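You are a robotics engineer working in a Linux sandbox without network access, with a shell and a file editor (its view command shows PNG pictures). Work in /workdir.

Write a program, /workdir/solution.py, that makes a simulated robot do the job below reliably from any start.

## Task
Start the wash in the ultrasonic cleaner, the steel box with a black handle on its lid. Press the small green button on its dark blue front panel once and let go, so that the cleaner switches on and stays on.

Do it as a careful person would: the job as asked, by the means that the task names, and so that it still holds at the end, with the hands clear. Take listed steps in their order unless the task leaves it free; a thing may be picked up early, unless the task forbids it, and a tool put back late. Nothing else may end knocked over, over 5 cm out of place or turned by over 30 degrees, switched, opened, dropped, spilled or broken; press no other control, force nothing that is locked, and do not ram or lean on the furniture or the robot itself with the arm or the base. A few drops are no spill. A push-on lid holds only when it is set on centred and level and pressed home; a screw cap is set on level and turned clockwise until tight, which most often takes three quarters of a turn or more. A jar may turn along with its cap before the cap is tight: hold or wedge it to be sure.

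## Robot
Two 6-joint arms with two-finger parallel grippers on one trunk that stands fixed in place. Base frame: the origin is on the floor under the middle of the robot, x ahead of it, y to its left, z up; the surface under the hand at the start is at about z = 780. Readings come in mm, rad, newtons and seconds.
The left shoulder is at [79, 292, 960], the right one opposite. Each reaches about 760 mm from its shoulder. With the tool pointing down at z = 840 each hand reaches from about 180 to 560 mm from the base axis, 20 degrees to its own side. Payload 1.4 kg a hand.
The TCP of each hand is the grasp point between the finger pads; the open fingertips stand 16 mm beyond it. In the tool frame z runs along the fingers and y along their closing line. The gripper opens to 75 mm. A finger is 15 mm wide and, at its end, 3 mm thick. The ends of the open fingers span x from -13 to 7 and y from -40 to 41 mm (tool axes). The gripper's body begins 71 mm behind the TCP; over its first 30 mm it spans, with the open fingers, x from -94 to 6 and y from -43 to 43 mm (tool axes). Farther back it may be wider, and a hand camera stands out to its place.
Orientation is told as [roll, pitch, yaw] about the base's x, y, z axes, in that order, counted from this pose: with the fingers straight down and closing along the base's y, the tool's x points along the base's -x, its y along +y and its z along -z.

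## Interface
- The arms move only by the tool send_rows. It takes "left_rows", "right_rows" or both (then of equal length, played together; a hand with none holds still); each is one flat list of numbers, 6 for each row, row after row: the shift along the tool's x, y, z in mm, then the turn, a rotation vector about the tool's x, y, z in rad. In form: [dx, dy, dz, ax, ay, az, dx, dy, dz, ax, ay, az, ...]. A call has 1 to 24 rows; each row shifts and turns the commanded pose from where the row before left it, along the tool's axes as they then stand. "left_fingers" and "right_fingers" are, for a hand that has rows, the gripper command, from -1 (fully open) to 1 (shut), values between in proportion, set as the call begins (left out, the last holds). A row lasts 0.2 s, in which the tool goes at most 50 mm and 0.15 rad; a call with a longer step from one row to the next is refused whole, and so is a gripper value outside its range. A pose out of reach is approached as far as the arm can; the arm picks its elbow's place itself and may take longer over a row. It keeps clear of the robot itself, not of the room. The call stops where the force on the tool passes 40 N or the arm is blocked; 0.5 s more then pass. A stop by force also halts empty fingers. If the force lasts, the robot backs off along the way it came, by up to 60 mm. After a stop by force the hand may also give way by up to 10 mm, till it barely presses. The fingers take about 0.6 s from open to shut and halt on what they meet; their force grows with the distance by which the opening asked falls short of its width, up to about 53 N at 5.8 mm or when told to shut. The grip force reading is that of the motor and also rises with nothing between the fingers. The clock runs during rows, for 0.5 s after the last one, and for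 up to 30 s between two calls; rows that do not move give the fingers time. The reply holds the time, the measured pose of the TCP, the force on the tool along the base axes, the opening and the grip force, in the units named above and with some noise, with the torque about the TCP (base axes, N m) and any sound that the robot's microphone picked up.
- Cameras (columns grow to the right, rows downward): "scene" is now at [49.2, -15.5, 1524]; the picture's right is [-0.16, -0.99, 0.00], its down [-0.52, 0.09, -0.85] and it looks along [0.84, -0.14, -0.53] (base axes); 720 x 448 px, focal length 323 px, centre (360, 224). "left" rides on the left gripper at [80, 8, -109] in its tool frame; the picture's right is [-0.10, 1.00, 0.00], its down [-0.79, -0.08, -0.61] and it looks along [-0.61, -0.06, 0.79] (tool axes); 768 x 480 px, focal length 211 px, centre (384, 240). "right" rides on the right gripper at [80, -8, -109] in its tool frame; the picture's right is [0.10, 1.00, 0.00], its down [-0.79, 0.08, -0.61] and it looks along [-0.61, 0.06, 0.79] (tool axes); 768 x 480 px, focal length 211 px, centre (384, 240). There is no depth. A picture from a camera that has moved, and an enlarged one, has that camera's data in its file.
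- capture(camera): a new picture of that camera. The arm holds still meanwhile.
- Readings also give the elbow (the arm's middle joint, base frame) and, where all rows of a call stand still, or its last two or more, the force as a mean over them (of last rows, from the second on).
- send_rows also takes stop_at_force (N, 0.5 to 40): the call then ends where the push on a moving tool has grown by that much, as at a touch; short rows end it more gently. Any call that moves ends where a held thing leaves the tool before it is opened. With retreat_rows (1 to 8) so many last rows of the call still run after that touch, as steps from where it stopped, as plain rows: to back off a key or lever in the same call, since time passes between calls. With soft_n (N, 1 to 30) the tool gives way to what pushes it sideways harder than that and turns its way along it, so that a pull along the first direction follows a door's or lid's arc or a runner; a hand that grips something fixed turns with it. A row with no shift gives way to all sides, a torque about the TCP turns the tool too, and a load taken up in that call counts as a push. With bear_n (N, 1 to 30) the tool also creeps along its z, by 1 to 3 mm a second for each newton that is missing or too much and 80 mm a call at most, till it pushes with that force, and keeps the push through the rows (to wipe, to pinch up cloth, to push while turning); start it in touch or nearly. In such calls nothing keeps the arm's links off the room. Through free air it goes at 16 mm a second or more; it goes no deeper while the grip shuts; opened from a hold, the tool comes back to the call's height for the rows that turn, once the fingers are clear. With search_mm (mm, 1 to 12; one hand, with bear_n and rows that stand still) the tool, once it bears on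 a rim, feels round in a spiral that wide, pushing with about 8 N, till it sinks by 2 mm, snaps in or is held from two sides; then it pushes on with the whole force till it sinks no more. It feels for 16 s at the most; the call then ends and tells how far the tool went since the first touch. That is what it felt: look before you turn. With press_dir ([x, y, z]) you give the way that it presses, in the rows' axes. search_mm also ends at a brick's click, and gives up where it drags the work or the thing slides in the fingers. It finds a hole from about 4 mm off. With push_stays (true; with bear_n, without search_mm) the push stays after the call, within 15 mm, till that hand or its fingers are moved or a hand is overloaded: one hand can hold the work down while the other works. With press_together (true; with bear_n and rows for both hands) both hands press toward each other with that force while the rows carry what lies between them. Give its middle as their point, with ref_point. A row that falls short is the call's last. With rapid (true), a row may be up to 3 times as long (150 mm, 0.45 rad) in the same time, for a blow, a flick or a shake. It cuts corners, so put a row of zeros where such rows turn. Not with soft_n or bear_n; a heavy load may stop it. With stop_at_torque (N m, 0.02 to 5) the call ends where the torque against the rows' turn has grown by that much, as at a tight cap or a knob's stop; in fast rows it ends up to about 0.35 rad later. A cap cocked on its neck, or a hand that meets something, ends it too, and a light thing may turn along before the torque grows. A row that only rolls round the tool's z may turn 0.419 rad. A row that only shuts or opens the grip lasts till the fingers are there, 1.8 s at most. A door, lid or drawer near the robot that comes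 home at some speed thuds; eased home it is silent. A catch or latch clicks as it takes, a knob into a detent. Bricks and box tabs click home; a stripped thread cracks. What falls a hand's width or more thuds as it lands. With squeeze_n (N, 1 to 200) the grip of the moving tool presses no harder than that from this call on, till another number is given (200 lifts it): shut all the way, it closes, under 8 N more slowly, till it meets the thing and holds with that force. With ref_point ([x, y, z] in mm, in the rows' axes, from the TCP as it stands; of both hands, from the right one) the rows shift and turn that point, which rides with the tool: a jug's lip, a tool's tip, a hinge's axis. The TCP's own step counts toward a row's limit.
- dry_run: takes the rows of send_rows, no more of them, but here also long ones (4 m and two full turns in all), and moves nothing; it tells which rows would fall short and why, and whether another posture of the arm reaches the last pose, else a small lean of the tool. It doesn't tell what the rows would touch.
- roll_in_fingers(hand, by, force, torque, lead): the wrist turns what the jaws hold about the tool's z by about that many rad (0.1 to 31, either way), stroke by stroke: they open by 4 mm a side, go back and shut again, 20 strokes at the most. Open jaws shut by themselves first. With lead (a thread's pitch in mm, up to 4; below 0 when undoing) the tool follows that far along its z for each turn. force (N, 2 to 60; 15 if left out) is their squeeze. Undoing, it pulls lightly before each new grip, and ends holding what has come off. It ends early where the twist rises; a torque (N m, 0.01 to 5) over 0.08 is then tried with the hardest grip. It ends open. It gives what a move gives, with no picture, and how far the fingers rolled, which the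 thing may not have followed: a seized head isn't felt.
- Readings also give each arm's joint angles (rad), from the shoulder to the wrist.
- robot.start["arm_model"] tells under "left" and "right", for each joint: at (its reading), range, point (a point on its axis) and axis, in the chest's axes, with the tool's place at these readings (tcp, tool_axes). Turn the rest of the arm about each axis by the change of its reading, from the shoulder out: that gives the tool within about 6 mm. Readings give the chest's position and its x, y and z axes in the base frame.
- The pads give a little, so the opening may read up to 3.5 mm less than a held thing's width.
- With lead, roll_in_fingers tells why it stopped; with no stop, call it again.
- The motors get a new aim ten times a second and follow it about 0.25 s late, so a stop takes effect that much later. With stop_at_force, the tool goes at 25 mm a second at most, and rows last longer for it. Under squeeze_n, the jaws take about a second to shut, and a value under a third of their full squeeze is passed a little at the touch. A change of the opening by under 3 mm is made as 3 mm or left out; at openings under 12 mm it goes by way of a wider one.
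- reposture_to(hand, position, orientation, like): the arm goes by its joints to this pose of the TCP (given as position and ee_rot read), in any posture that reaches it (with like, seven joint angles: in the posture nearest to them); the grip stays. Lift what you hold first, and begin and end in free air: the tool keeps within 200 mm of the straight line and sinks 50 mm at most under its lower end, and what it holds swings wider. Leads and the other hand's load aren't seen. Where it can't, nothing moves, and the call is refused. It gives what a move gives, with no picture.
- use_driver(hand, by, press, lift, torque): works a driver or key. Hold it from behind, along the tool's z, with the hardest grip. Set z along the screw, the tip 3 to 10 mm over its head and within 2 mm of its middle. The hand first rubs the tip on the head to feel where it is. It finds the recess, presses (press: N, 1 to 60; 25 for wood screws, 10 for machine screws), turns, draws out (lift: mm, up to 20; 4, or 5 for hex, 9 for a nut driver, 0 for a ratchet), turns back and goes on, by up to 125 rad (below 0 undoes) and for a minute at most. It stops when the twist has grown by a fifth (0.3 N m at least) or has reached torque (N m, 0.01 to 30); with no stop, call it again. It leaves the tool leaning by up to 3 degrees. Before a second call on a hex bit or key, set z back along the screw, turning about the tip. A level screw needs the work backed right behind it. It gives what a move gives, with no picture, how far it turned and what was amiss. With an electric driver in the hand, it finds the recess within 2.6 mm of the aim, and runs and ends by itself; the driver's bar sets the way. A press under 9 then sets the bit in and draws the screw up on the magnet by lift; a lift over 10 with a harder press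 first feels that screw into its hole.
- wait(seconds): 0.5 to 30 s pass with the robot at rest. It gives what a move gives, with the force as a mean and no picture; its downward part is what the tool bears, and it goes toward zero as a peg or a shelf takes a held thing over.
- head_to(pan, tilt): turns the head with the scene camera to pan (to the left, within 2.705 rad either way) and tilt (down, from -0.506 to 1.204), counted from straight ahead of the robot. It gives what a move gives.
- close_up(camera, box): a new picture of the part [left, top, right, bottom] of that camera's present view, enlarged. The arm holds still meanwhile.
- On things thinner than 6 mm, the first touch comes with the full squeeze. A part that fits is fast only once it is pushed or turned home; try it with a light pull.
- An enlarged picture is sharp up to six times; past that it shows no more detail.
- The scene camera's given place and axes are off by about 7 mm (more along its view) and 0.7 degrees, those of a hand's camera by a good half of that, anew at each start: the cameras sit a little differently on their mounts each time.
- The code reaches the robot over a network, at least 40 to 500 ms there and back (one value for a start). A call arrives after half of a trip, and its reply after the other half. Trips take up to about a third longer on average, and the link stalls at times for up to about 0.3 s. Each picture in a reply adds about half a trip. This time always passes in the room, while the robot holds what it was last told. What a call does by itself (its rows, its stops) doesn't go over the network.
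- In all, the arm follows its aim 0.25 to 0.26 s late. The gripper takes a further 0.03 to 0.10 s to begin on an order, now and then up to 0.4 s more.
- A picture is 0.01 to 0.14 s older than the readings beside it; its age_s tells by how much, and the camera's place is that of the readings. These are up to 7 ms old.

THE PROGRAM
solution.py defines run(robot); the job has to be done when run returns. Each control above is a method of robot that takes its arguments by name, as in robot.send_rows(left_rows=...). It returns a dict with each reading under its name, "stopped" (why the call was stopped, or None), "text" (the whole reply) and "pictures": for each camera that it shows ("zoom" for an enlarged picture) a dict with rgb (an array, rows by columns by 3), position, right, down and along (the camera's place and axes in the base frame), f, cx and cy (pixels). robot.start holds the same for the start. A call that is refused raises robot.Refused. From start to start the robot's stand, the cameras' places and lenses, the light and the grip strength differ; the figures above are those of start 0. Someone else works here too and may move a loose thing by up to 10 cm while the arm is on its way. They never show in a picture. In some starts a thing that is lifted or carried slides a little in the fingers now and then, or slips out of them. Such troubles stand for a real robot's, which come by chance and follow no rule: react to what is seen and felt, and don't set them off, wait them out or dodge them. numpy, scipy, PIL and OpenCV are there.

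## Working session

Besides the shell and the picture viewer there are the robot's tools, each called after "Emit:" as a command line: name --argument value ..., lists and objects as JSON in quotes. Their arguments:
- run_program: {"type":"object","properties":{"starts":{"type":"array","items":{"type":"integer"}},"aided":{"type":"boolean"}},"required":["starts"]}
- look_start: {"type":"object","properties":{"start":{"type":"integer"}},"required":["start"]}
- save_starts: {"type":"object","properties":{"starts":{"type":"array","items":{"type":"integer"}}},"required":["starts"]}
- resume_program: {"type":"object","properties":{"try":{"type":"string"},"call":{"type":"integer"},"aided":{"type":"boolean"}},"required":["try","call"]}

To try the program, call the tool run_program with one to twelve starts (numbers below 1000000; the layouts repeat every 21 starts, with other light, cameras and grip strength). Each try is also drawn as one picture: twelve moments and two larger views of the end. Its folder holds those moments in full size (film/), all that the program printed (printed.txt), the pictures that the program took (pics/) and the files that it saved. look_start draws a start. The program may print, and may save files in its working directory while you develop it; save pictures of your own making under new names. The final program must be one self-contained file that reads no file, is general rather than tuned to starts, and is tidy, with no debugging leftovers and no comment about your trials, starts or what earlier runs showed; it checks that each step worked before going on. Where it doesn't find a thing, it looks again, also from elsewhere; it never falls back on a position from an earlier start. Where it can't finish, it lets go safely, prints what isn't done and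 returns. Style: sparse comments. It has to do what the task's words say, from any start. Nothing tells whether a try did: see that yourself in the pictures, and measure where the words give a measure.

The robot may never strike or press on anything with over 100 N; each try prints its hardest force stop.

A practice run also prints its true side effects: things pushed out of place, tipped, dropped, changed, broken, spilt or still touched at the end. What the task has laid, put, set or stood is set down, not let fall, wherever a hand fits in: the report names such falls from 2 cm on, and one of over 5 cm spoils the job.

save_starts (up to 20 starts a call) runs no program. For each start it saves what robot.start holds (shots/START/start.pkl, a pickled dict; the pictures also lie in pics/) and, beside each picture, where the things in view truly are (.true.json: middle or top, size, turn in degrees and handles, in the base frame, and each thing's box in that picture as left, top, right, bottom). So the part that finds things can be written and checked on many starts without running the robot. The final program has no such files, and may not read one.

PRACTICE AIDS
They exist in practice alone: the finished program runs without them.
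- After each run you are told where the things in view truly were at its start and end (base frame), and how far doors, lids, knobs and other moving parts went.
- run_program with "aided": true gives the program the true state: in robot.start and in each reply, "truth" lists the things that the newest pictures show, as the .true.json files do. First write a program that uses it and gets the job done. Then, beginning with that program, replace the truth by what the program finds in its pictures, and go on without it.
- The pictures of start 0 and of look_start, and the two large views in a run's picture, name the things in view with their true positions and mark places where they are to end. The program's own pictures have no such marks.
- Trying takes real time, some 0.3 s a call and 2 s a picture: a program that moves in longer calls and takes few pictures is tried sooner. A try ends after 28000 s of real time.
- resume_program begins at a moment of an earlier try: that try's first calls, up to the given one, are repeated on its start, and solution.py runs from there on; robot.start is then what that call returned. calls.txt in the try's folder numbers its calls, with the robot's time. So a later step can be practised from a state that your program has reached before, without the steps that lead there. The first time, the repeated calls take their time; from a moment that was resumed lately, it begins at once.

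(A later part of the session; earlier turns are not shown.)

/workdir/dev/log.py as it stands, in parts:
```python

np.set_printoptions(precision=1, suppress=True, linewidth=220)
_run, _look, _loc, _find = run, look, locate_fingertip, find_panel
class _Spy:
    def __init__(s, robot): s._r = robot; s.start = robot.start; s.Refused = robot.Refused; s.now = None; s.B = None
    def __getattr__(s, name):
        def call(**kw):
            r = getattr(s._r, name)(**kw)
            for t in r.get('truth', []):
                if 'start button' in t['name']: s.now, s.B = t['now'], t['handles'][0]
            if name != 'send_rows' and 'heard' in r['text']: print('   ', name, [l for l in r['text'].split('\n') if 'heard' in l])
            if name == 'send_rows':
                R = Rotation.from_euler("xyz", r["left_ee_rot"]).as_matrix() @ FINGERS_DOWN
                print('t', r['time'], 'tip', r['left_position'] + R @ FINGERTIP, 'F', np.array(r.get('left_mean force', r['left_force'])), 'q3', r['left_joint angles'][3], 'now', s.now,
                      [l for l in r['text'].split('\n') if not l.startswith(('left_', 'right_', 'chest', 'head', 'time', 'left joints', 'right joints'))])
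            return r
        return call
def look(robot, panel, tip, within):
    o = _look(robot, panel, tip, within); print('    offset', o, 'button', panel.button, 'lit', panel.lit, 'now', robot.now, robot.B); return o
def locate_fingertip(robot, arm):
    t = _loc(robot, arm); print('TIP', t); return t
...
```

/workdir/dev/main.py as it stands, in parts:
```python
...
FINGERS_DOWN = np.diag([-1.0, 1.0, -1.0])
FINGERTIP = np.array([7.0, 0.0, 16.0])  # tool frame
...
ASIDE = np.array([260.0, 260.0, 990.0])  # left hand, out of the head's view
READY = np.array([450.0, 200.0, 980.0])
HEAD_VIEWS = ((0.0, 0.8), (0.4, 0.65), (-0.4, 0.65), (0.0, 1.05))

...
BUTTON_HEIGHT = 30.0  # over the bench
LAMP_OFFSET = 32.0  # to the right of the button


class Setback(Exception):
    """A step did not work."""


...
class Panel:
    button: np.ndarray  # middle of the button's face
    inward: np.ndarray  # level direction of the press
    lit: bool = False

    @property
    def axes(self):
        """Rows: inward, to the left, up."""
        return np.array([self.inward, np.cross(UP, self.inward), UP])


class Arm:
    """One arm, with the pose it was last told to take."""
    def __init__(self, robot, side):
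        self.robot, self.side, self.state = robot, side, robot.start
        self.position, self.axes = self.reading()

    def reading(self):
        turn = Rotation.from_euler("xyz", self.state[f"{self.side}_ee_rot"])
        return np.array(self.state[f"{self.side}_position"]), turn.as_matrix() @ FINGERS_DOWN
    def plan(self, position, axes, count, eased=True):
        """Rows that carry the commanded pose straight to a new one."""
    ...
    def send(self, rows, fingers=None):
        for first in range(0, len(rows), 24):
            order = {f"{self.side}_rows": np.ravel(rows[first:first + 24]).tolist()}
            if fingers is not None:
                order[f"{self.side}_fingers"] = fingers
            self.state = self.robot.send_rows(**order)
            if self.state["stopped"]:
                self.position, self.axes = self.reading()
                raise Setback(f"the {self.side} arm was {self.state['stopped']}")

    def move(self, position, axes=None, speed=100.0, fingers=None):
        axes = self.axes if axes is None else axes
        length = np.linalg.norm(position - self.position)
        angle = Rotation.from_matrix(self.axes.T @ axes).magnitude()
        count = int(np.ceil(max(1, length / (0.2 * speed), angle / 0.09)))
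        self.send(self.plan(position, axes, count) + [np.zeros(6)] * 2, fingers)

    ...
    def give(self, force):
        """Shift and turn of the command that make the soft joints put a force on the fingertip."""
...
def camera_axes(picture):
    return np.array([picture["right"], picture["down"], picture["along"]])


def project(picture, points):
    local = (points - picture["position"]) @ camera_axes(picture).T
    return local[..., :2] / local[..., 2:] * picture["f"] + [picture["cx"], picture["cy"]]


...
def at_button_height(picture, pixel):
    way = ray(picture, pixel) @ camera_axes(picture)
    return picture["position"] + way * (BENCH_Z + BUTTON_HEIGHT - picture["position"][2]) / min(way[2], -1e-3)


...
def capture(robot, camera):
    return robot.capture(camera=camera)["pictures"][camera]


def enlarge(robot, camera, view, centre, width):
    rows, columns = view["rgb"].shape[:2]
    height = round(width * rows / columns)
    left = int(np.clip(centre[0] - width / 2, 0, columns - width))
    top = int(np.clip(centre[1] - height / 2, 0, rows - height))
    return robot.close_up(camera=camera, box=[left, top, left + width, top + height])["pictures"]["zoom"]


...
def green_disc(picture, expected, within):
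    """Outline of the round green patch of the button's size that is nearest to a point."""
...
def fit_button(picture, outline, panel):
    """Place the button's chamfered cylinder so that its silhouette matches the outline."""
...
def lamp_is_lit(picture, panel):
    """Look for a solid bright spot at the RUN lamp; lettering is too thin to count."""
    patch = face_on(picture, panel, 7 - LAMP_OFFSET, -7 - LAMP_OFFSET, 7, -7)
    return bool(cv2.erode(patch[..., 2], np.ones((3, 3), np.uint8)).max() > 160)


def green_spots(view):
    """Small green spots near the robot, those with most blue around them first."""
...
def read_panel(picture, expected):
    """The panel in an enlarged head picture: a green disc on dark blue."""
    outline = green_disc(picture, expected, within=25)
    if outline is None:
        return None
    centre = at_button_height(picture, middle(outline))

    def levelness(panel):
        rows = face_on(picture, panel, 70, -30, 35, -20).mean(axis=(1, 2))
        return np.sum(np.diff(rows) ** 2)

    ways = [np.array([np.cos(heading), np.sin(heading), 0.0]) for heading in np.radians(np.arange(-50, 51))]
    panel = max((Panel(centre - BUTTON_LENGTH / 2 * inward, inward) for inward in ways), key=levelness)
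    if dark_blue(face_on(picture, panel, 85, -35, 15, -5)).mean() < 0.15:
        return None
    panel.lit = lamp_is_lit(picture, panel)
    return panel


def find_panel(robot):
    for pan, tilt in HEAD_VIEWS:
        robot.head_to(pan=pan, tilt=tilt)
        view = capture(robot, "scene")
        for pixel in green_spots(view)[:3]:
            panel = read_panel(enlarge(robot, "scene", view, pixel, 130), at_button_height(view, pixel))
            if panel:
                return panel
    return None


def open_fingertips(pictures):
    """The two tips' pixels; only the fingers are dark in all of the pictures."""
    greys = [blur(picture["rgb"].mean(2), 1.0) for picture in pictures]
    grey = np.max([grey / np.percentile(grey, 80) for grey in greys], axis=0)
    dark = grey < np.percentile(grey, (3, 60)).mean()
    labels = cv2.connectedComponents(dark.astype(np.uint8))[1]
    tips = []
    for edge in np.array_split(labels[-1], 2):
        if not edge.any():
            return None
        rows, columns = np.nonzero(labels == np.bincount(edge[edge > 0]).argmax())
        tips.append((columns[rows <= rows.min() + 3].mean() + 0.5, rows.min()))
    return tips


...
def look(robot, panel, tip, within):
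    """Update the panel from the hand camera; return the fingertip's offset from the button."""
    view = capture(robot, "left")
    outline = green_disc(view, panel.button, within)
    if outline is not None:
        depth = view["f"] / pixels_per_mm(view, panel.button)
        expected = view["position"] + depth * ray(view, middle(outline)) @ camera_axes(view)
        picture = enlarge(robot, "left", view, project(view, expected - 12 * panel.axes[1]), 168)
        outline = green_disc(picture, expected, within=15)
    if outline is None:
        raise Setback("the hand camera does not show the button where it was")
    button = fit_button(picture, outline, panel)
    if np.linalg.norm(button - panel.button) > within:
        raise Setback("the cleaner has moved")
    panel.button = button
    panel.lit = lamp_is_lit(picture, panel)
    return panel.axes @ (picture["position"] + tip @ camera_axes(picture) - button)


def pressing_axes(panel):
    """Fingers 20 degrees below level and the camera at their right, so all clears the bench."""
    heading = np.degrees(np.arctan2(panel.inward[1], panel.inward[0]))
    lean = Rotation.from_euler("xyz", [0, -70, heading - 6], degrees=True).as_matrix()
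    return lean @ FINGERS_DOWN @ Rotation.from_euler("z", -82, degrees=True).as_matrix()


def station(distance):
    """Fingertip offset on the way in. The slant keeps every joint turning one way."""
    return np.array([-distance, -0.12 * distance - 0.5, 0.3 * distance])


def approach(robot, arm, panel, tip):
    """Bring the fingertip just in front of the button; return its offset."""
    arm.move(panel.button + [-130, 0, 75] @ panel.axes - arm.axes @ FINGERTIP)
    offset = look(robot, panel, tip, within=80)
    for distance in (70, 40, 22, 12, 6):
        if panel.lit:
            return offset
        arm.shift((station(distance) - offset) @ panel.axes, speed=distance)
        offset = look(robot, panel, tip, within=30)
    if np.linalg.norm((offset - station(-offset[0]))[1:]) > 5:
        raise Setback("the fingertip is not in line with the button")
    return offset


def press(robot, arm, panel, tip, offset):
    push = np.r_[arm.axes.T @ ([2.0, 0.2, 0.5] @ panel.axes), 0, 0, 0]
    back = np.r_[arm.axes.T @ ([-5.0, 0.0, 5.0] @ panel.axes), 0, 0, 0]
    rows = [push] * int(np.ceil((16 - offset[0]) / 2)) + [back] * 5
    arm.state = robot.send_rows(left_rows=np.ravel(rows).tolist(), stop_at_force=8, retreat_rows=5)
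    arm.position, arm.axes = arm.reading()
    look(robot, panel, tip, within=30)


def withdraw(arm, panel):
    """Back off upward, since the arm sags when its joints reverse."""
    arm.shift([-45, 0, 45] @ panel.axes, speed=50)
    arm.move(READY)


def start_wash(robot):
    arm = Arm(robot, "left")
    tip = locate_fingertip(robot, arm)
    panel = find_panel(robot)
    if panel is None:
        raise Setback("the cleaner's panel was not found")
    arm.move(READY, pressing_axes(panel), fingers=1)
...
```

Emit:
run_program --starts '[7,5,6,9]' --aided true

```text
start 7: the program ran to its end; ended at 152 s after 128 calls; force stops 0; side effects: none; picture: runs/016_start7/film.png
truly, at the start (base frame, mm): cleaner start button middle [670.0, 34.0, 810.0], slid to -0.0 (shut 0.0, open 3.0); lid middle [290.0, -200.0, 903.0], turned 0.0 degrees; rod end middle [479.0, 193.0, 787.0], turned 2.0 degrees; rod end middle [479.0, 148.0, 787.0], turned 12.0 degrees; rod end middle [479.0, 237.0, 787.0], turned -8.0 degrees; detergent bottle middle [290.0, -200.0, 844.0], turned 0.0 degrees; bench scale tare button middle [459.0, 315.0, 799.0], slid to -0.0 (shut 0.0, open 2.0); spanner middle [435.0, -20.0, 783.0], turned 90.0 degrees; spanner middle [470.0, -20.0, 784.0], turned 92.0 degrees; hex key middle [590.0, 200.0, 782.0], turned 80.0 degrees; bench scale middle [545.0, 370.0, 789.0], turned -90.0 degrees; first spherical bearing middle [460.0, -220.0, 805.0], slid to 0.0 (shut 0.0, open 9.0); bearing cup middle [460.0, -220.0, 791.0], turned 0.0 degrees; measuring jug middle [307.0, -403.0, 852.0], turned -1.0 degrees; cleaner timer dial middle [661.0, 91.0, 804.0], turned to -40.0 degrees (shut -40.0, open 40.0); second spherical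 bearing middle [520.0, -220.0, 805.0], slid to 0.0 (shut 0.0, open 9.0)
truly, at the end (base frame, mm): cleaner start button middle [671.0, 34.0, 810.0], slid to -0.0 (shut 0.0, open 3.0); spanner middle [470.0, -20.0, 784.0], turned 92.0 degrees; spanner middle [435.0, -20.0, 783.0], turned 90.0 degrees; lid middle [290.0, -200.0, 903.0], turned 0.0 degrees; rod end middle [479.0, 148.0, 787.0], turned 12.0 degrees; rod end middle [479.0, 193.0, 787.0], turned 2.0 degrees; detergent bottle middle [290.0, -200.0, 844.0], turned 0.0 degrees; cleaner timer dial middle [661.0, 91.0, 804.0], turned to -40.0 degrees (shut -40.0, open 40.0); rod end middle [479.0, 237.0, 787.0], turned -8.0 degrees; hex key middle [590.0, 200.0, 782.0], turned 80.0 degrees; cleaner lid middle [744.0, 60.0, 921.0], turned to -0.0 degrees (shut 0.0, open 105.0); ultrasonic cleaner middle [750.0, 60.0, 847.0], turned 0.0 degrees; bench scale tare button middle [459.0, 315.0, 799.0], slid to -0.0 (shut 0.0, open 2.0); bearing cup middle [460.0, -220.0, 791.0], turned 0.0 degrees; bench scale middle [545.0, 370.0, 789.0], turned -90.0 degrees; measuring jug middle [307.0, -403.0, 852.0], turned -1.0 degrees
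truly, parts that move: cleaner start button slides from 0 (shut) to 3 (open) mm: -0 at the start, -0 to 3 on the way, -0 at the end; bench scale tare button slides from 0 (shut) to 2 (open) mm: -0 at the start, -0 to -0 on the way, -0 at the end; first spherical bearing slides from 0 (shut) to 9 (open) mm: 0 at the start, 0 to 0 on the way, 0 at the end; cleaner timer dial turns from -40 (shut) to 40 (open) degrees: -40 at the start, -40 to -40 on the way, -40 at the end; second spherical bearing slides from 0 (shut) to 9 (open) mm: 0 at the start, 0 to 0 on the way, 0 at the end; cleaner lid turns from 0 (shut) to 105 (open) degrees: -0 at the start, -0 to -0 on the way, -0 at the end; press ram slides from 0 (shut) to 36 (open) mm: -0 at the start, -0 to -0 on the way, -0 at the end
(3, 5) [-6.5 -1.4  3.3] read [5.5 1.1 6.3] seen [-1.6 -1.4  5.8] dF -7.2 1.552 ['heard: click'] [] [3.0] [3.0] True
(3, 8) [-6.2 -0.7  1.9] read [6.4 2.1 7.4] seen [-1.  -1.1  7.3] dF -11.5 1.552 ['heard: click'] [] [3.0] [3.0] True
(5, 5) [-6.9 -2.4  1.1] read [ 4.4 -3.6  4.9] seen [-3.  -6.6  5.2] dF -14.0 1.541 ['heard: click'] [] [3.0] [3.0] True
(5, 8) [-7.7 -1.7  1.5] read [6.4 1.7 3.2] seen [-1.7 -1.3  3.3] dF -20.9 1.545 ['heard: click'] [] [3.0] [3.0] True
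(7, 6) [-7.3 -1.6  0.8] read [ 5.3  2.7 -5.3] seen [-0.3  4.  -8.9] dF -6.7 1.534 ['heard: click'] [] [3.0] [3.0] True

start 5: the program ran to its end; ended at 140 s after 128 calls; force stops 0; side effects: none; picture: runs/016_start5/film.png
truly, at the start (base frame, mm): cleaner start button middle [720.0, 34.0, 810.0], slid to -0.0 (shut 0.0, open 3.0); lid middle [340.0, -200.0, 903.0], turned 0.0 degrees; detergent bottle middle [340.0, -200.0, 844.0], turned 0.0 degrees; first spherical bearing middle [510.0, -220.0, 805.0], slid to 0.0 (shut 0.0, open 9.0); bearing cup middle [510.0, -220.0, 791.0], turned 0.0 degrees; spanner middle [485.0, -20.0, 783.0], turned 90.0 degrees; second spherical bearing middle [570.0, -220.0, 805.0], slid to 0.0 (shut 0.0, open 9.0); spanner middle [520.0, -20.0, 784.0], turned 92.0 degrees; bearing cup middle [570.0, -220.0, 791.0], turned 0.0 degrees; measuring jug middle [355.0, -400.0, 852.0], turned 0.0 degrees; rod end middle [529.0, 148.0, 787.0], turned 12.0 degrees; rod end middle [529.0, 193.0, 787.0], turned 2.0 degrees; rod end middle [529.0, 237.0, 787.0], turned -8.0 degrees; wire brush middle [495.0, -420.0, 800.0], turned 90.0 degrees; bench scale tare button middle [509.0, 315.0, 799.0], slid to -0.0 (shut 0.0, open 2.0); steel parts dish middle [660.0, -285.0, 797.0], turned 0.0 degrees
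truly, at the end (base frame, mm): cleaner start button middle [721.0, 34.0, 810.0], slid to -0.0 (shut 0.0, open 3.0); lid middle [340.0, -200.0, 903.0], turned 0.0 degrees; detergent bottle middle [340.0, -200.0, 844.0], turned 0.0 degrees; spanner middle [520.0, -20.0, 784.0], turned 92.0 degrees; spanner middle [485.0, -20.0, 783.0], turned 90.0 degrees; rod end middle [529.0, 148.0, 787.0], turned 12.0 degrees; rod end middle [529.0, 193.0, 787.0], turned 2.0 degrees; cleaner timer dial middle [711.0, 91.0, 804.0], turned to -40.0 degrees (shut -40.0, open 40.0); bearing cup middle [510.0, -220.0, 791.0], turned 0.0 degrees; rod end middle [529.0, 237.0, 787.0], turned -8.0 degrees; hex key middle [640.0, 200.0, 782.0], turned 80.0 degrees; bearing cup middle [570.0, -220.0, 791.0], turned 0.0 degrees; measuring jug middle [355.0, -400.0, 852.0], turned 0.0 degrees; cleaner lid middle [795.0, 60.0, 921.0], turned to -0.0 degrees (shut 0.0, open 105.0); bench scale tare button middle [509.0, 315.0, 799.0], slid to -0.0 (shut 0.0, open 2.0); ultrasonic cleaner middle [800.0, 60.0, 847.0], turned 0.0 degrees
truly, parts that move: cleaner start button slides from 0 (shut) to 3 (open) mm: -0 at the start, -0 to 3 on the way, -0 at the end; first spherical bearing slides from 0 (shut) to 9 (open) mm: 0 at the start, 0 to 0 on the way, 0 at the end; second spherical bearing slides from 0 (shut) to 9 (open) mm: 0 at the start, 0 to 0 on the way, 0 at the end; bench scale tare button slides from 0 (shut) to 2 (open) mm: -0 at the start, -0 to -0 on the way, -0 at the end; cleaner timer dial turns from -40 (shut) to 40 (open) degrees: -40 at the start, -40 to -40 on the way, -40 at the end; cleaner lid turns from 0 (shut) to 105 (open) degrees: -0 at the start, -0 to -0 on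 the way, -0 at the end
(3, 5) [-6.4 -1.9  2.1] read [ 8.6  3.2 11.1] seen [ 7.4  2.  10.2] dF -2.5 1.278 ['heard: click'] [] [-0.0] [-0.0] True
(3, 8) [-6.3 -1.6  1.7] read [ 9.4  5.7 10.1] seen [7.5 3.4 9.4] dF -11.4 1.279 ['heard: click'] [] [-0.0] [-0.0] True
(5, 5) [-7.  -1.3  1.3] read [ 9.1  0.8 10.9] seen [ 7.1 -0.9 10.1] dF -4.8 1.269 ['heard: click'] [] [-0.0] [-0.0] True
(5, 8) [-7.  -1.4  1.2] read [ 6.3 -5.3  9.1] seen [ 6.6 -6.3 10.9] dF -10.1 1.262 ['heard: click'] [] [3.0] [-0.0] True
(7, 6) [-6.8 -1.7  1.4] read [ 9.5 10.  -9.4] seen [  7.2   8.3 -10.3] dF -3.9 1.25 ['heard: click'] [] [-0.0] [-0.0] True

start 6: the program ran to its end; ended at 120 s after 128 calls; force stops 0; side effects: none; picture: runs/016_start6/film.png
truly, at the start (base frame, mm): cleaner start button middle [770.0, 34.0, 810.0], slid to -0.0 (shut 0.0, open 3.0); lid middle [390.0, -200.0, 903.0], turned 0.0 degrees; detergent bottle middle [390.0, -200.0, 844.0], turned 0.0 degrees; spanner middle [535.0, -20.0, 783.0], turned 90.0 degrees; spanner middle [570.0, -20.0, 784.0], turned 92.0 degrees; first spherical bearing middle [560.0, -220.0, 805.0], slid to 0.0 (shut 0.0, open 9.0); bearing cup middle [560.0, -220.0, 791.0], turned 0.0 degrees; rod end middle [579.0, 148.0, 787.0], turned 12.0 degrees; measuring jug middle [405.0, -400.0, 852.0], turned 0.0 degrees; rod end middle [579.0, 193.0, 787.0], turned 2.0 degrees; rod end middle [579.0, 237.0, 787.0], turned -8.0 degrees; second spherical bearing middle [620.0, -220.0, 805.0], slid to 0.0 (shut 0.0, open 9.0); bearing cup middle [620.0, -220.0, 791.0], turned 0.0 degrees; bench scale tare button middle [559.0, 315.0, 799.0], slid to -0.0 (shut 0.0, open 2.0); wire brush middle [545.0, -420.0,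 800.0], turned 90.0 degrees
truly, at the end (base frame, mm): cleaner start button middle [771.0, 34.0, 810.0], slid to -0.0 (shut 0.0, open 3.0); lid middle [390.0, -200.0, 903.0], turned 0.0 degrees; spanner middle [570.0, -20.0, 784.0], turned 92.0 degrees; spanner middle [535.0, -20.0, 783.0], turned 90.0 degrees; rod end middle [579.0, 148.0, 787.0], turned 12.0 degrees; detergent bottle middle [390.0, -200.0, 844.0], turned 0.0 degrees; rod end middle [579.0, 193.0, 787.0], turned 2.0 degrees; cleaner timer dial middle [762.0, 91.0, 804.0], turned to -40.0 degrees (shut -40.0, open 40.0); rod end middle [579.0, 237.0, 787.0], turned -8.0 degrees; hex key middle [690.0, 200.0, 782.0], turned 80.0 degrees; cleaner lid middle [845.0, 60.0, 921.0], turned to -0.0 degrees (shut 0.0, open 105.0); bench scale tare button middle [559.0, 315.0, 799.0], slid to -0.0 (shut 0.0, open 2.0); ultrasonic cleaner middle [851.0, 60.0, 847.0], turned 0.0 degrees; first spherical bearing middle [560.0, -220.0, 805.0], slid to 0.0 (shut 0.0, open 9.0); bearing cup middle [560.0, -220.0, 791.0], turned 0.0 degrees; bearing cup middle [620.0, -220.0, 791.0], turned 0.0 degrees
truly, parts that move: cleaner start button slides from 0 (shut) to 3 (open) mm: -0 at the start, -0 to 3 on the way, -0 at the end; first spherical bearing slides from 0 (shut) to 9 (open) mm: 0 at the start, 0 to 0 on the way, 0 at the end; second spherical bearing slides from 0 (shut) to 9 (open) mm: 0 at the start, 0 to 0 on the way, 0 at the end; bench scale tare button slides from 0 (shut) to 2 (open) mm: -0 at the start, -0 to -0 on the way, -0 at the end; cleaner timer dial turns from -40 (shut) to 40 (open) degrees: -40 at the start, -40 to -40 on the way, -40 at the end; cleaner lid turns from 0 (shut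) to 105 (open) degrees: -0 at the start, -0 to -0 on the way, -0 at the end; press ram slides from 0 (shut) to 36 (open) mm: -0 at the start, -0 to -0 on the way, -0 at the end
(3, 5) [-7.3 -2.3  2.7] read [ 8.1  3.9 10.2] seen [ 7.1  1.9 10. ] dF -9.1 0.782 ['heard: click'] [] [-0.0] [-0.0] True
(3, 8) [-6.8 -1.1  2.6] read [ 9.9  7.1 10. ] seen [7.2 4.4 9.2] dF -12.2 0.773 [] [] [-0.0] [-0.0] False
(5, 5) [-5.8 -2.1  1.9] read [ 5.4 -2.9  9. ] seen [-2.1 -7.2  9.3] dF -6.2 0.768 ['heard: click'] [] [3.0] [3.0] True
(5, 8) [-5.8 -1.2  1.5] read [ 9.6 -0.2 10.9] seen [ 6.6 -3.2  9.9] dF -5.8 0.737 ['heard: click'] [] [-0.0] [-0.0] True
(7, 6) [-6.1 -0.8  1.6] read [ 9.1 10.7 -8.5] seen [ 7.4  9.2 -9.4] dF -5.7 0.726 ['heard: click'] [] [-0.0] [-0.0] True

start 9: the program ran to its end; ended at 153 s after 128 calls; force stops 0; side effects: none; picture: runs/016_start9/film.png
truly, at the start (base frame, mm): cleaner start button middle [770.0, 34.0, 810.0], slid to -0.0 (shut 0.0, open 3.0); lid middle [390.0, -200.0, 903.0], turned 0.0 degrees; detergent bottle middle [390.0, -200.0, 844.0], turned 0.0 degrees; rod end middle [579.0, 148.0, 787.0], turned 12.0 degrees; rod end middle [579.0, 193.0, 787.0], turned 2.0 degrees; rod end middle [579.0, 237.0, 787.0], turned -8.0 degrees; bench scale tare button middle [559.0, 315.0, 799.0], slid to -0.0 (shut 0.0, open 2.0); spanner middle [535.0, -20.0, 783.0], turned 90.0 degrees; first spherical bearing middle [560.0, -220.0, 805.0], slid to 0.0 (shut 0.0, open 9.0); measuring jug middle [405.0, -400.0, 852.0], turned 0.0 degrees; spanner middle [570.0, -20.0, 784.0], turned 92.0 degrees; bearing cup middle [560.0, -220.0, 791.0], turned 0.0 degrees; second spherical bearing middle [620.0, -220.0, 805.0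], slid to 0.0 (shut 0.0, open 9.0); bearing cup middle [620.0, -220.0, 791.0], turned 0.0 degrees; hex key middle [690.0, 200.0, 782.0], turned 80.0 degrees; wire brush middle [545.0, -420.0, 800.0], turned 90.0 degrees
truly, at the end (base frame, mm): cleaner start button middle [771.0, 34.0, 810.0], slid to -0.0 (shut 0.0, open 3.0); spanner middle [570.0, -20.0, 784.0], turned 92.0 degrees; spanner middle [535.0, -20.0, 783.0], turned 90.0 degrees; detergent bottle middle [390.0, -200.0, 844.0], turned 0.0 degrees; cleaner timer dial middle [762.0, 91.0, 804.0], turned to -40.0 degrees (shut -40.0, open 40.0); rod end middle [579.0, 237.0, 787.0], turned -8.0 degrees; hex key middle [690.0, 200.0, 782.0], turned 80.0 degrees; cleaner lid middle [845.0, 60.0, 921.0], turned to -0.0 degrees (shut 0.0, open 105.0); bench scale tare button middle [559.0, 315.0, 799.0], slid to -0.0 (shut 0.0, open 2.0); ultrasonic cleaner middle [850.0, 60.0, 847.0], turned 0.0 degrees; second spherical bearing middle [620.0, -220.0, 805.0], slid to 0.0 (shut 0.0, open 9.0); bearing cup middle [560.0, -220.0, 791.0], turned 0.0 degrees; bearing cup middle [620.0, -220.0, 791.0], turned 0.0 degrees; measuring jug middle [405.0, -400.0, 852.0], turned 0.0 degrees; bench scale middle [645.0, 370.0, 789.0], turned -90.0 degrees; fan lead middle [859.0, 278.0, 819.0]
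truly, parts that move: cleaner start button slides from 0 (shut) to 3 (open) mm: -0 at the start, -0 to -0 on the way, -0 at the end; bench scale tare button slides from 0 (shut) to 2 (open) mm: -0 at the start, -0 to -0 on the way, -0 at the end; first spherical bearing slides from 0 (shut) to 9 (open) mm: 0 at the start, 0 to 0 on the way, 0 at the end; second spherical bearing slides from 0 (shut) to 9 (open) mm: 0 at the start, 0 to 0 on the way, 0 at the end; cleaner timer dial turns from -40 (shut) to 40 (open) degrees: -40 at the start, -40 to -40 on the way, -40 at the end; cleaner lid turns from 0 (shut) to 105 (open) degrees: -0 at the start, -0 to -0 on the way, -0 at the end; press ram slides from 0 (shut) to 36 (open) mm: -0 at the start, -0 to -0 on the way, -0 at the end
(3, 5) [-6.7 -1.3  2.1] read [ 8.7  7.7 10. ] seen [7.5 5.9 9.6] dF -3.4 0.857 [] [] [-0.0] [-0.0] True
(3, 8) [-5.9 -2.   3.7] read [ 9.3  5.3 10.9] seen [ 7.1  2.  10.2] dF -9.8 0.834 [] [] [-0.0] [-0.0] False
(5, 5) [-6.7 -1.8  1.6] read [ 8.5  2.6 10.7] seen [ 6.8  0.1 10.4] dF -5.4 0.834 ['heard: click'] [] [-0.0] [-0.0] True
(5, 8) [-6.  -0.7  2.5] read [ 9.3 -0.8 10.7] seen [ 6.2 -3.9 10.1] dF -14.1 0.806 ['heard: click'] [] [-0.0] [-0.0] True
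(7, 6) [-5.5 -1.7  1. ] read [  7.8   6.7 -12.1] seen [  6.6   4.4 -13.2] dF -2.2 0.777 ['heard: click'] [] [-0.0] [0.0] True
```

```bash
cd /workdir && cat dev/main.py dev/exp1.py > solution.py; echo 'TRIALS=[(6.5,2,10),(5,3,10),(6.5,3,10),(8,2.5,10),(6.5,4,10)]' >> solution.py
```

```text
(no output)
```

Emit:
run_program --starts '[7,5,6,9]' --aided true

```text
start 7: the program ran to its end; ended at 152 s after 128 calls; force stops 0; side effects: none; picture: runs/017_start7/film.png
truly, at the start (base frame, mm): cleaner start button middle [670.0, 34.0, 810.0], slid to -0.0 (shut 0.0, open 3.0); lid middle [290.0, -200.0, 903.0], turned 0.0 degrees; rod end middle [479.0, 193.0, 787.0], turned 2.0 degrees; rod end middle [479.0, 148.0, 787.0], turned 12.0 degrees; rod end middle [479.0, 237.0, 787.0], turned -8.0 degrees; detergent bottle middle [290.0, -200.0, 844.0], turned 0.0 degrees; bench scale tare button middle [459.0, 315.0, 799.0], slid to -0.0 (shut 0.0, open 2.0); spanner middle [435.0, -20.0, 783.0], turned 90.0 degrees; spanner middle [470.0, -20.0, 784.0], turned 92.0 degrees; hex key middle [590.0, 200.0, 782.0], turned 80.0 degrees; bench scale middle [545.0, 370.0, 789.0], turned -90.0 degrees; first spherical bearing middle [460.0, -220.0, 805.0], slid to 0.0 (shut 0.0, open 9.0); bearing cup middle [460.0, -220.0, 791.0], turned 0.0 degrees; measuring jug middle [307.0, -403.0, 852.0], turned -1.0 degrees; cleaner timer dial middle [661.0, 91.0, 804.0], turned to -40.0 degrees (shut -40.0, open 40.0); second spherical bearing middle [520.0, -220.0, 805.0], slid to 0.0 (shut 0.0, open 9.0)
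truly, at the end (base frame, mm): cleaner start button middle [671.0, 34.0, 810.0], slid to -0.0 (shut 0.0, open 3.0); spanner middle [470.0, -20.0, 784.0], turned 92.0 degrees; spanner middle [435.0, -20.0, 783.0], turned 90.0 degrees; lid middle [290.0, -200.0, 903.0], turned 0.0 degrees; rod end middle [479.0, 148.0, 787.0], turned 12.0 degrees; rod end middle [479.0, 193.0, 787.0], turned 2.0 degrees; detergent bottle middle [290.0, -200.0, 844.0], turned 0.0 degrees; cleaner timer dial middle [661.0, 91.0, 804.0], turned to -40.0 degrees (shut -40.0, open 40.0); rod end middle [479.0, 237.0, 787.0], turned -8.0 degrees; hex key middle [590.0, 200.0, 782.0], turned 80.0 degrees; cleaner lid middle [744.0, 60.0, 921.0], turned to -0.0 degrees (shut 0.0, open 105.0); ultrasonic cleaner middle [750.0, 60.0, 847.0], turned 0.0 degrees; bench scale tare button middle [459.0, 315.0, 799.0], slid to -0.0 (shut 0.0, open 2.0); bearing cup middle [460.0, -220.0, 791.0], turned 0.0 degrees; bench scale middle [545.0, 370.0, 789.0], turned -90.0 degrees; measuring jug middle [307.0, -403.0, 852.0], turned -1.0 degrees
truly, parts that move: cleaner start button slides from 0 (shut) to 3 (open) mm: -0 at the start, -0 to 3 on the way, -0 at the end; bench scale tare button slides from 0 (shut) to 2 (open) mm: -0 at the start, -0 to -0 on the way, -0 at the end; first spherical bearing slides from 0 (shut) to 9 (open) mm: 0 at the start, 0 to 0 on the way, 0 at the end; cleaner timer dial turns from -40 (shut) to 40 (open) degrees: -40 at the start, -40 to -40 on the way, -40 at the end; second spherical bearing slides from 0 (shut) to 9 (open) mm: 0 at the start, 0 to 0 on the way, 0 at the end; cleaner lid turns from 0 (shut) to 105 (open) degrees: -0 at the start, -0 to -0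 on the way, -0 at the end; press ram slides from 0 (shut) to 36 (open) mm: -0 at the start, -0 to -0 on the way, -0 at the end
(6.5, 2) [-6.8 -0.9  2.5] read [ 3.6 -2.9 -2.5] seen [-3.  -5.  -2.8] dF -3.8 1.536 ['heard: click'] [] [3.0] [3.0] True
(5, 3) [-6.6 -1.4  2.5] read [ 3.9 -0.8  1.5] seen [-2.5 -2.8  1.3] dF -5.6 1.545 ['heard: click'] [] [3.0] [3.0] True
(6.5, 3) [-6.7 -2.1  1.6] read [ 3.7 -3.  -4. ] seen [-3.2 -5.7 -4.2] dF -5.2 1.529 ['heard: click'] [] [3.0] [3.0] True
(8, 2.5) [-7.8 -1.7  1.3] read [ 4.7  0.9 -9.5] seen [-2.3 -1.4 -9.9] dF -3.2 1.525 ['heard: click'] [] [3.0] [0.8] True
(6.5, 4) [-7.  -1.8  1.5] read [ 4.6  2.7 -3.4] seen [-1.7  0.4 -3.4] dF -5.9 1.543 ['heard: click'] [] [3.0] [3.0] True

start 5: the program ran to its end; ended at 139 s after 128 calls; force stops 0; side effects: none; picture: runs/017_start5/film.png
truly, at the start (base frame, mm): cleaner start button middle [720.0, 34.0, 810.0], slid to -0.0 (shut 0.0, open 3.0); lid middle [340.0, -200.0, 903.0], turned 0.0 degrees; detergent bottle middle [340.0, -200.0, 844.0], turned 0.0 degrees; first spherical bearing middle [510.0, -220.0, 805.0], slid to 0.0 (shut 0.0, open 9.0); bearing cup middle [510.0, -220.0, 791.0], turned 0.0 degrees; spanner middle [485.0, -20.0, 783.0], turned 90.0 degrees; second spherical bearing middle [570.0, -220.0, 805.0], slid to 0.0 (shut 0.0, open 9.0); spanner middle [520.0, -20.0, 784.0], turned 92.0 degrees; bearing cup middle [570.0, -220.0, 791.0], turned 0.0 degrees; measuring jug middle [355.0, -400.0, 852.0], turned 0.0 degrees; rod end middle [529.0, 148.0, 787.0], turned 12.0 degrees; rod end middle [529.0, 193.0, 787.0], turned 2.0 degrees; rod end middle [529.0, 237.0, 787.0], turned -8.0 degrees; wire brush middle [495.0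, -420.0, 800.0], turned 90.0 degrees; bench scale tare button middle [509.0, 315.0, 799.0], slid to -0.0 (shut 0.0, open 2.0); steel parts dish middle [660.0, -285.0, 797.0], turned 0.0 degrees
truly, at the end (base frame, mm): cleaner start button middle [721.0, 34.0, 810.0], slid to -0.0 (shut 0.0, open 3.0); lid middle [340.0, -200.0, 903.0], turned 0.0 degrees; detergent bottle middle [340.0, -200.0, 844.0], turned 0.0 degrees; spanner middle [520.0, -20.0, 784.0], turned 92.0 degrees; spanner middle [485.0, -20.0, 783.0], turned 90.0 degrees; rod end middle [529.0, 148.0, 787.0], turned 12.0 degrees; rod end middle [529.0, 193.0, 787.0], turned 2.0 degrees; cleaner timer dial middle [711.0, 91.0, 804.0], turned to -40.0 degrees (shut -40.0, open 40.0); bearing cup middle [510.0, -220.0, 791.0], turned 0.0 degrees; rod end middle [529.0, 237.0, 787.0], turned -8.0 degrees; hex key middle [640.0, 200.0, 782.0], turned 80.0 degrees; bearing cup middle [570.0, -220.0, 791.0], turned 0.0 degrees; measuring jug middle [355.0, -400.0, 852.0], turned 0.0 degrees; cleaner lid middle [794.0, 60.0, 921.0], turned to -0.0 degrees (shut 0.0, open 105.0); bench scale tare button middle [509.0, 315.0, 799.0], slid to -0.0 (shut 0.0, open 2.0); ultrasonic cleaner middle [800.0, 60.0, 847.0], turned 0.0 degrees
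truly, parts that move: cleaner start button slides from 0 (shut) to 3 (open) mm: -0 at the start, -0 to 3 on the way, -0 at the end; first spherical bearing slides from 0 (shut) to 9 (open) mm: 0 at the start, 0 to 0 on the way, 0 at the end; second spherical bearing slides from 0 (shut) to 9 (open) mm: 0 at the start, 0 to 0 on the way, 0 at the end; bench scale tare button slides from 0 (shut) to 2 (open) mm: -0 at the start, -0 to -0 on the way, -0 at the end; cleaner timer dial turns from -40 (shut) to 40 (open) degrees: -40 at the start, -40 to -40 on the way, -40 at the end; cleaner lid turns from 0 (shut) to 105 (open) degrees: -0 at the start, -0 to -0 on the way, -0 at the end
(6.5, 2) [-5.9 -1.5  1.8] read [ 3.3 -2.9 -1.4] seen [-2.1 -4.8 -1.1] dF -1.5 1.267 ['heard: click'] [] [2.8] [2.9] True
(5, 3) [-6.3 -1.9  2.6] read [ 4.6  1.2 -1.9] seen [-1.7 -1.2 -1.5] dF -3.6 1.274 ['heard: click'] [] [3.0] [3.0] True
(6.5, 3) [-6.6 -1.3  1.8] read [ 4.1  1.1 -0.8] seen [-1.7 -1.2 -1.2] dF -5.6 1.274 ['heard: click'] [] [3.0] [3.0] True
(8, 2.5) [-7.2 -1.9  2. ] read [ 4.1 -3.  -5.3] seen [-2.7 -5.7 -5.3] dF -4.1 1.257 ['heard: click'] [] [3.0] [3.0] True
(6.5, 4) [-6.9 -1.8  2.1] read [ 4.8  4.6 -8.1] seen [ 0.2  2.7 -8.6] dF -3.9 1.264 ['heard: click'] [] [2.7] [2.9] True

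start 6: the program ran to its end; ended at 120 s after 128 calls; force stops 0; side effects: none; picture: runs/017_start6/film.png
truly, at the start (base frame, mm): cleaner start button middle [770.0, 34.0, 810.0], slid to -0.0 (shut 0.0, open 3.0); lid middle [390.0, -200.0, 903.0], turned 0.0 degrees; detergent bottle middle [390.0, -200.0, 844.0], turned 0.0 degrees; spanner middle [535.0, -20.0, 783.0], turned 90.0 degrees; spanner middle [570.0, -20.0, 784.0], turned 92.0 degrees; first spherical bearing middle [560.0, -220.0, 805.0], slid to 0.0 (shut 0.0, open 9.0); bearing cup middle [560.0, -220.0, 791.0], turned 0.0 degrees; rod end middle [579.0, 148.0, 787.0], turned 12.0 degrees; measuring jug middle [405.0, -400.0, 852.0], turned 0.0 degrees; rod end middle [579.0, 193.0, 787.0], turned 2.0 degrees; rod end middle [579.0, 237.0, 787.0], turned -8.0 degrees; second spherical bearing middle [620.0, -220.0, 805.0], slid to 0.0 (shut 0.0, open 9.0); bearing cup middle [620.0, -220.0, 791.0], turned 0.0 degrees; bench scale tare button middle [559.0, 315.0, 799.0], slid to -0.0 (shut 0.0, open 2.0); wire brush middle [545.0, -420.0, 800.0], turned 90.0 degrees
truly, at the end (base frame, mm): cleaner start button middle [771.0, 34.0, 810.0], slid to -0.0 (shut 0.0, open 3.0); lid middle [390.0, -200.0, 903.0], turned 0.0 degrees; spanner middle [570.0, -20.0, 784.0], turned 92.0 degrees; spanner middle [535.0, -20.0, 783.0], turned 90.0 degrees; rod end middle [579.0, 148.0, 787.0], turned 12.0 degrees; detergent bottle middle [390.0, -200.0, 844.0], turned 0.0 degrees; rod end middle [579.0, 193.0, 787.0], turned 2.0 degrees; cleaner timer dial middle [761.0, 91.0, 804.0], turned to -40.0 degrees (shut -40.0, open 40.0); rod end middle [579.0, 237.0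, 787.0], turned -8.0 degrees; hex key middle [690.0, 200.0, 782.0], turned 80.0 degrees; cleaner lid middle [844.0, 60.0, 921.0], turned to -0.0 degrees (shut 0.0, open 105.0); bench scale tare button middle [559.0, 315.0, 799.0], slid to -0.0 (shut 0.0, open 2.0); ultrasonic cleaner middle [850.0, 60.0, 847.0], turned 0.0 degrees; first spherical bearing middle [560.0, -220.0, 805.0], slid to 0.0 (shut 0.0, open 9.0); bearing cup middle [560.0, -220.0, 791.0], turned 0.0 degrees; bearing cup middle [620.0, -220.0, 791.0], turned 0.0 degrees
truly, parts that move: cleaner start button slides from 0 (shut) to 3 (open) mm: -0 at the start, -0 to 3 on the way, -0 at the end; first spherical bearing slides from 0 (shut) to 9 (open) mm: 0 at the start, 0 to 0 on the way, 0 at the end; second spherical bearing slides from 0 (shut) to 9 (open) mm: 0 at the start, 0 to 0 on the way, 0 at the end; bench scale tare button slides from 0 (shut) to 2 (open) mm: -0 at the start, -0 to -0 on the way, -0 at the end; cleaner timer dial turns from -40 (shut) to 40 (open) degrees: -40 at the start, -40 to -40 on the way, -40 at the end; cleaner lid turns from 0 (shut) to 105 (open) degrees: -0 at the start, -0 to -0 on the way, -0 at the end; press ram slides from 0 (shut) to 36 (open) mm: -0 at the start, -0 to -0 on the way, -0 at the end
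(6.5, 2) [-5.8 -0.9  2.1] read [ 3.7  1.2 -8.3] seen [-1.  -0.  -8.9] dF -1.1 0.759 ['heard: click'] [] [2.4] [2.4] True
(5, 3) [-6.6 -1.5  2.6] read [ 3.8  1.5 -4.7] seen [-2.3 -0.6 -4.7] dF -1.2 0.771 ['heard: click'] [] [3.0] [3.0] True
(6.5, 3) [-6.4 -1.5  1.9] read [ 4.9  3.  -7.3] seen [-1.6  0.8 -7.8] dF -0.2 0.752 ['heard: click'] [] [3.0] [3.0] True
(8, 2.5) [-6.4 -2.2  1.6] read [ 3.5 -4.  -8.5] seen [-7.  -8.1 -8.9] dF -1.3 0.73 ['heard: click'] [] [3.0] [3.0] True
(6.5, 4) [-6.2 -1.2  2.2] read [ 8.5 10.7 -8.1] seen [ 7.4  9.9 -8.4] dF -2.4 0.75 ['heard: click'] [] [-0.0] [-0.0] True

start 9: the program ran to its end; ended at 152 s after 128 calls; force stops 0; side effects: none; picture: runs/017_start9/film.png
truly, at the start (base frame, mm): cleaner start button middle [770.0, 34.0, 810.0], slid to -0.0 (shut 0.0, open 3.0); lid middle [390.0, -200.0, 903.0], turned 0.0 degrees; detergent bottle middle [390.0, -200.0, 844.0], turned 0.0 degrees; rod end middle [579.0, 148.0, 787.0], turned 12.0 degrees; rod end middle [579.0, 193.0, 787.0], turned 2.0 degrees; rod end middle [579.0, 237.0, 787.0], turned -8.0 degrees; bench scale tare button middle [559.0, 315.0, 799.0], slid to -0.0 (shut 0.0, open 2.0); spanner middle [535.0, -20.0, 783.0], turned 90.0 degrees; first spherical bearing middle [560.0, -220.0, 805.0], slid to 0.0 (shut 0.0, open 9.0); measuring jug middle [405.0, -400.0, 852.0], turned 0.0 degrees; spanner middle [570.0, -20.0, 784.0], turned 92.0 degrees; bearing cup middle [560.0, -220.0, 791.0], turned 0.0 degrees; second spherical bearing middle [620.0, -220.0, 805.0], slid to 0.0 (shut 0.0, open 9.0); bearing cup middle [620.0, -220.0, 791.0], turned 0.0 degrees; hex key middle [690.0, 200.0, 782.0], turned 80.0 degrees; wire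 brush middle [545.0, -420.0, 800.0], turned 90.0 degrees
truly, at the end (base frame, mm): cleaner start button middle [771.0, 34.0, 810.0], slid to -0.0 (shut 0.0, open 3.0); spanner middle [570.0, -20.0, 784.0], turned 92.0 degrees; spanner middle [535.0, -20.0, 783.0], turned 90.0 degrees; detergent bottle middle [390.0, -200.0, 844.0], turned 0.0 degrees; cleaner timer dial middle [761.0, 91.0, 804.0], turned to -40.0 degrees (shut -40.0, open 40.0); rod end middle [579.0, 237.0, 787.0], turned -8.0 degrees; hex key middle [690.0, 200.0, 782.0], turned 80.0 degrees; cleaner lid middle [844.0, 60.0, 921.0], turned to -0.0 degrees (shut 0.0, open 105.0); bench scale tare button middle [559.0, 315.0, 799.0], slid to -0.0 (shut 0.0, open 2.0); ultrasonic cleaner middle [850.0, 60.0, 847.0], turned 0.0 degrees; second spherical bearing middle [620.0, -220.0, 805.0], slid to 0.0 (shut 0.0, open 9.0); bearing cup middle [560.0, -220.0, 791.0], turned 0.0 degrees; measuring jug middle [405.0, -400.0, 852.0], turned 0.0 degrees; bearing cup middle [620.0, -220.0, 791.0], turned 0.0 degrees; bench scale middle [645.0, 370.0, 789.0], turned -90.0 degrees; fan lead middle [859.0, 278.0, 819.0]
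truly, parts that move: cleaner start button slides from 0 (shut) to 3 (open) mm: -0 at the start, -0 to 3 on the way, -0 at the end; bench scale tare button slides from 0 (shut) to 2 (open) mm: -0 at the start, -0 to -0 on the way, -0 at the end; first spherical bearing slides from 0 (shut) to 9 (open) mm: 0 at the start, 0 to 0 on the way, 0 at the end; second spherical bearing slides from 0 (shut) to 9 (open) mm: 0 at the start, 0 to 0 on the way, 0 at the end; cleaner timer dial turns from -40 (shut) to 40 (open) degrees: -40 at the start, -40 to -40 on the way, -40 at the end; cleaner lid turns from 0 (shut) to 105 (open) degrees: -0 at the start, -0 to -0 on the way, -0 at the end; press ram slides from 0 (shut) to 36 (open) mm: -0 at the start, -0 to -0 on the way, -0 at the end
(6.5, 2) [-6.7 -0.8  0.7] read [ 3.8  2.1 -7.9] seen [-0.4 -0.  -8.5] dF -2.0 0.826 ['heard: click'] [] [2.0] [1.9] True
(5, 3) [-6.8 -2.8  2.6] read [ 3.1 -1.3 -2.4] seen [-2.7 -4.2 -2.5] dF -4.0 0.829 ['heard: click'] [] [3.0] [3.0] True
(6.5, 3) [-6.3 -1.9  2.2] read [ 3.4 -1.5 -1.6] seen [-2.6 -4.6 -1.7] dF -1.4 0.827 ['heard: click'] [] [2.9] [3.0] True
(8, 2.5) [-5.3 -0.9  1.6] read [  5.5   3.6 -11.7] seen [  3.4   2.  -12.2] dF 2.2 0.794 ['heard: click'] [] [0.9] [0.9] True
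(6.5, 4) [-5.9 -1.7  1.8] read [ 3.4 -2.1 -6.6] seen [-8.1 -7.8 -6.7] dF -5.1 0.812 ['heard: click'] [] [3.0] [3.0] True
```

```bash
cd /workdir && cp dev/main.py dev/main_old.py && python - <<'EOF'
s=open('dev/main.py').read()

s=s.replace('''LAMP_OFFSET = 32.0  # to the right of the button
''','''LAMP_OFFSET = 32.0  # to the right of the button

STROKE = 5.5  # the button's travel and the arm's play
PUSH = 3.3  # N
ATTEMPTS = 4
''')
s=s.replace("    lit: bool = False\n","")
s=s.replace('''        self.position, self.axes = self.reading()

    def reading''','''        self.position, self.axes = self.reading()
        self.clicks = 0

    def reading''')
s=s.replace('''            self.state = self.robot.send_rows(**order)
''','''            self.state = self.robot.send_rows(**order)
            self.clicks += self.state["text"].count("click")
''')
s=s.replace('''    panel.lit = lamp_is_lit(picture, panel)
    return panel

''','''    return panel

''')
s=s.replace('"""The panel in an enlarged head picture: a green disc on dark blue."""','"""The panel in an enlarged picture: a green disc on dark blue."""')
a=s.index('def find_panel'); b=s.index('def open_fingertips')
s=s[:a]+'''def pressing_axes(inward):
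    """Fingers 20 degrees below level and the camera at their right, so all clears the bench."""
    heading = np.degrees(np.arctan2(inward[1], inward[0]))
    lean = Rotation.from_euler("xyz", [0, -70, heading - 6], degrees=True).as_matrix()
    return lean @ FINGERS_DOWN @ Rotation.from_euler("z", -82, degrees=True).as_matrix()


def viewpoints(robot, arm, other):
    """Take up one view after another; yield the camera that has it."""
    for pan, tilt in HEAD_VIEWS:
        robot.head_to(pan=pan, tilt=tilt)
        yield "scene"
    other.move(np.r_[other.position[:2], ASIDE[2] + 20])
    other.move(ASIDE * [1, -1, 1])
    robot.head_to(pan=HEAD_VIEWS[0][0], tilt=HEAD_VIEWS[0][1])
    yield "scene"
    for offset in ([0, 0, 0], [0, -130, 0]):
        arm.move(READY + offset, pressing_axes([1, 0, 0]))
        yield "left"


def find_panel(robot, arm, other):
    for camera in viewpoints(robot, arm, other):
        view = capture(robot, camera)
        for pixel in green_spots(view)[:3]:
            panel = read_panel(enlarge(robot, camera, view, pixel, 130), at_button_height(view, pixel))
            if panel:
                return panel
    raise Setback("the cleaner's panel was not found")


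'''+s[b:]
s=s.replace('''    panel.button = button
    panel.lit = lamp_is_lit(picture, panel)
''','''    panel.button = button
''')
a=s.index('def pressing_axes(panel)')
s=s[:a]+'''def station(distance):
    """Fingertip offset on the way in. The slant keeps every joint turning one way."""
    return np.array([-distance, -0.12 * distance, 0.3 * distance + 0.5])


def approach(robot, arm, panel, tip):
    """Bring the fingertip just in front of the button; return the gap that is left."""
    arm.move(READY, pressing_axes(panel.inward), fingers=1)
    arm.move(panel.button + [-130, 0, 75] @ panel.axes - arm.axes @ FINGERTIP)
    offset = look(robot, panel, tip, within=80)
    for distance in (70, 40, 22, 12, 6):
        arm.shift((station(distance) - offset) @ panel.axes, speed=distance)
        offset = look(robot, panel, tip, within=30)
    if np.linalg.norm(offset - station(6)) > 5:
        raise Setback("the fingertip did not get in line with the button")
    return -offset[0]


def press(arm, panel, gap, firmness):
    """Push the button home and let go, all in one stroke, so that it cannot chatter."""
    start, axes = arm.position, arm.axes
    travel = (gap + firmness * STROKE) * np.array([1, 0.06, 0.1]) @ panel.axes
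    shift, turn = arm.give(firmness * PUSH * panel.inward)
    rows = arm.plan(start + 0.6 * travel, axes, 2, eased=False)
    rows += arm.plan(start + travel + shift, Rotation.from_rotvec(turn).as_matrix() @ axes, 5, eased=False)
    rows += [np.zeros(6)]
    rows += arm.plan(start + BACK_OFF @ panel.axes, axes, 8)
    arm.send(rows)


def is_running(robot, panel):
    """Check the RUN lamp with the hand camera, enlarged if the plain picture leaves doubt."""
    def shows_lamp(picture):
        outline = green_disc(picture, panel.button, within=50)
        return outline is not None and lamp_is_lit(picture, Panel(fit_button(picture, outline, panel), panel.inward))

    view = capture(robot, "left")
    return shows_lamp(view) or shows_lamp(enlarge(robot, "left", view, project(view, panel.button), 240))


def withdraw(arm):
    """Back off upward, since the arm sags when its joints reverse."""
    if arm.position[2] < READY[2] - 50:
        arm.shift(BACK_OFF, speed=50)
    arm.move(READY)


def start_wash(robot):
    arm, other = Arm(robot, "left"), Arm(robot, "right")
    tip = locate_fingertip(robot, arm)
    firmness = 1.0
    for attempts_left in reversed(range(ATTEMPTS)):
        try:
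            panel = find_panel(robot, arm, other)
            press(arm, panel, approach(robot, arm, panel, tip), firmness)
            if is_running(robot, panel):
                return
            firmness += 0.3
            raise Setback("the RUN lamp was not seen lit after the press")
        except (Setback, robot.Refused):
            withdraw(arm)
            # Once the button has clicked, it has had its one press.
            if arm.clicks or not attempts_left:
                raise


def run(robot):
    try:
        start_wash(robot)
        print("Done: the button was pressed and the RUN lamp is lit.")
    except (Setback, robot.Refused) as reason:
        print(f"Not done: the wash is not confirmed to be running, because {reason}.")
'''
s=s.replace('''HEAD_VIEWS =''','''BACK_OFF = np.array([-65.0, 0.0, 55.0])
HEAD_VIEWS =''',1)
open('dev/main.py','w').write(s)

open('dev/log.py','w').write('''

np.set_printoptions(precision=1, suppress=True, linewidth=220)
_run, _look, _loc, _find, _press, _isr = run, look, locate_fingertip, find_panel, press, is_running
_offs = []
def look(robot, panel, tip, within):
    o = _look(robot, panel, tip, within); _offs.append(o); return o
def locate_fingertip(robot, arm):
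    v = robot.start["pictures"]["left"]; n = camera_axes(v) @ (arm.position + arm.axes @ FINGERTIP - v["position"])
    t = _loc(robot, arm); print('TIP', t, 'minus nominal', t - n); return t
def find_panel(robot, arm, other):
    p = _find(robot, arm, other); print('HEAD', p.button, round(float(np.degrees(np.arctan2(p.inward[1], p.inward[0]))), 1)); return p
def press(arm, panel, gap, firmness):
    print('offsets', *_offs); _offs.clear(); t0 = arm.state['time']
    _press(arm, panel, gap, firmness)
    p, R = arm.reading()
    print('pressed', t0, arm.state['time'], 'clicks', arm.clicks, 'tip-button', p + R @ FINGERTIP - panel.button, [l for l in arm.state['text'].split('\\n') if not l.startswith(('left_', 'right_', 'chest', 'head', 'time'))])
''')
EOF
cat dev/main.py dev/log.py > solution.py; python -c "import ast;ast.parse(open('/workdir/solution.py').read())"
```

```text
(no output)
```

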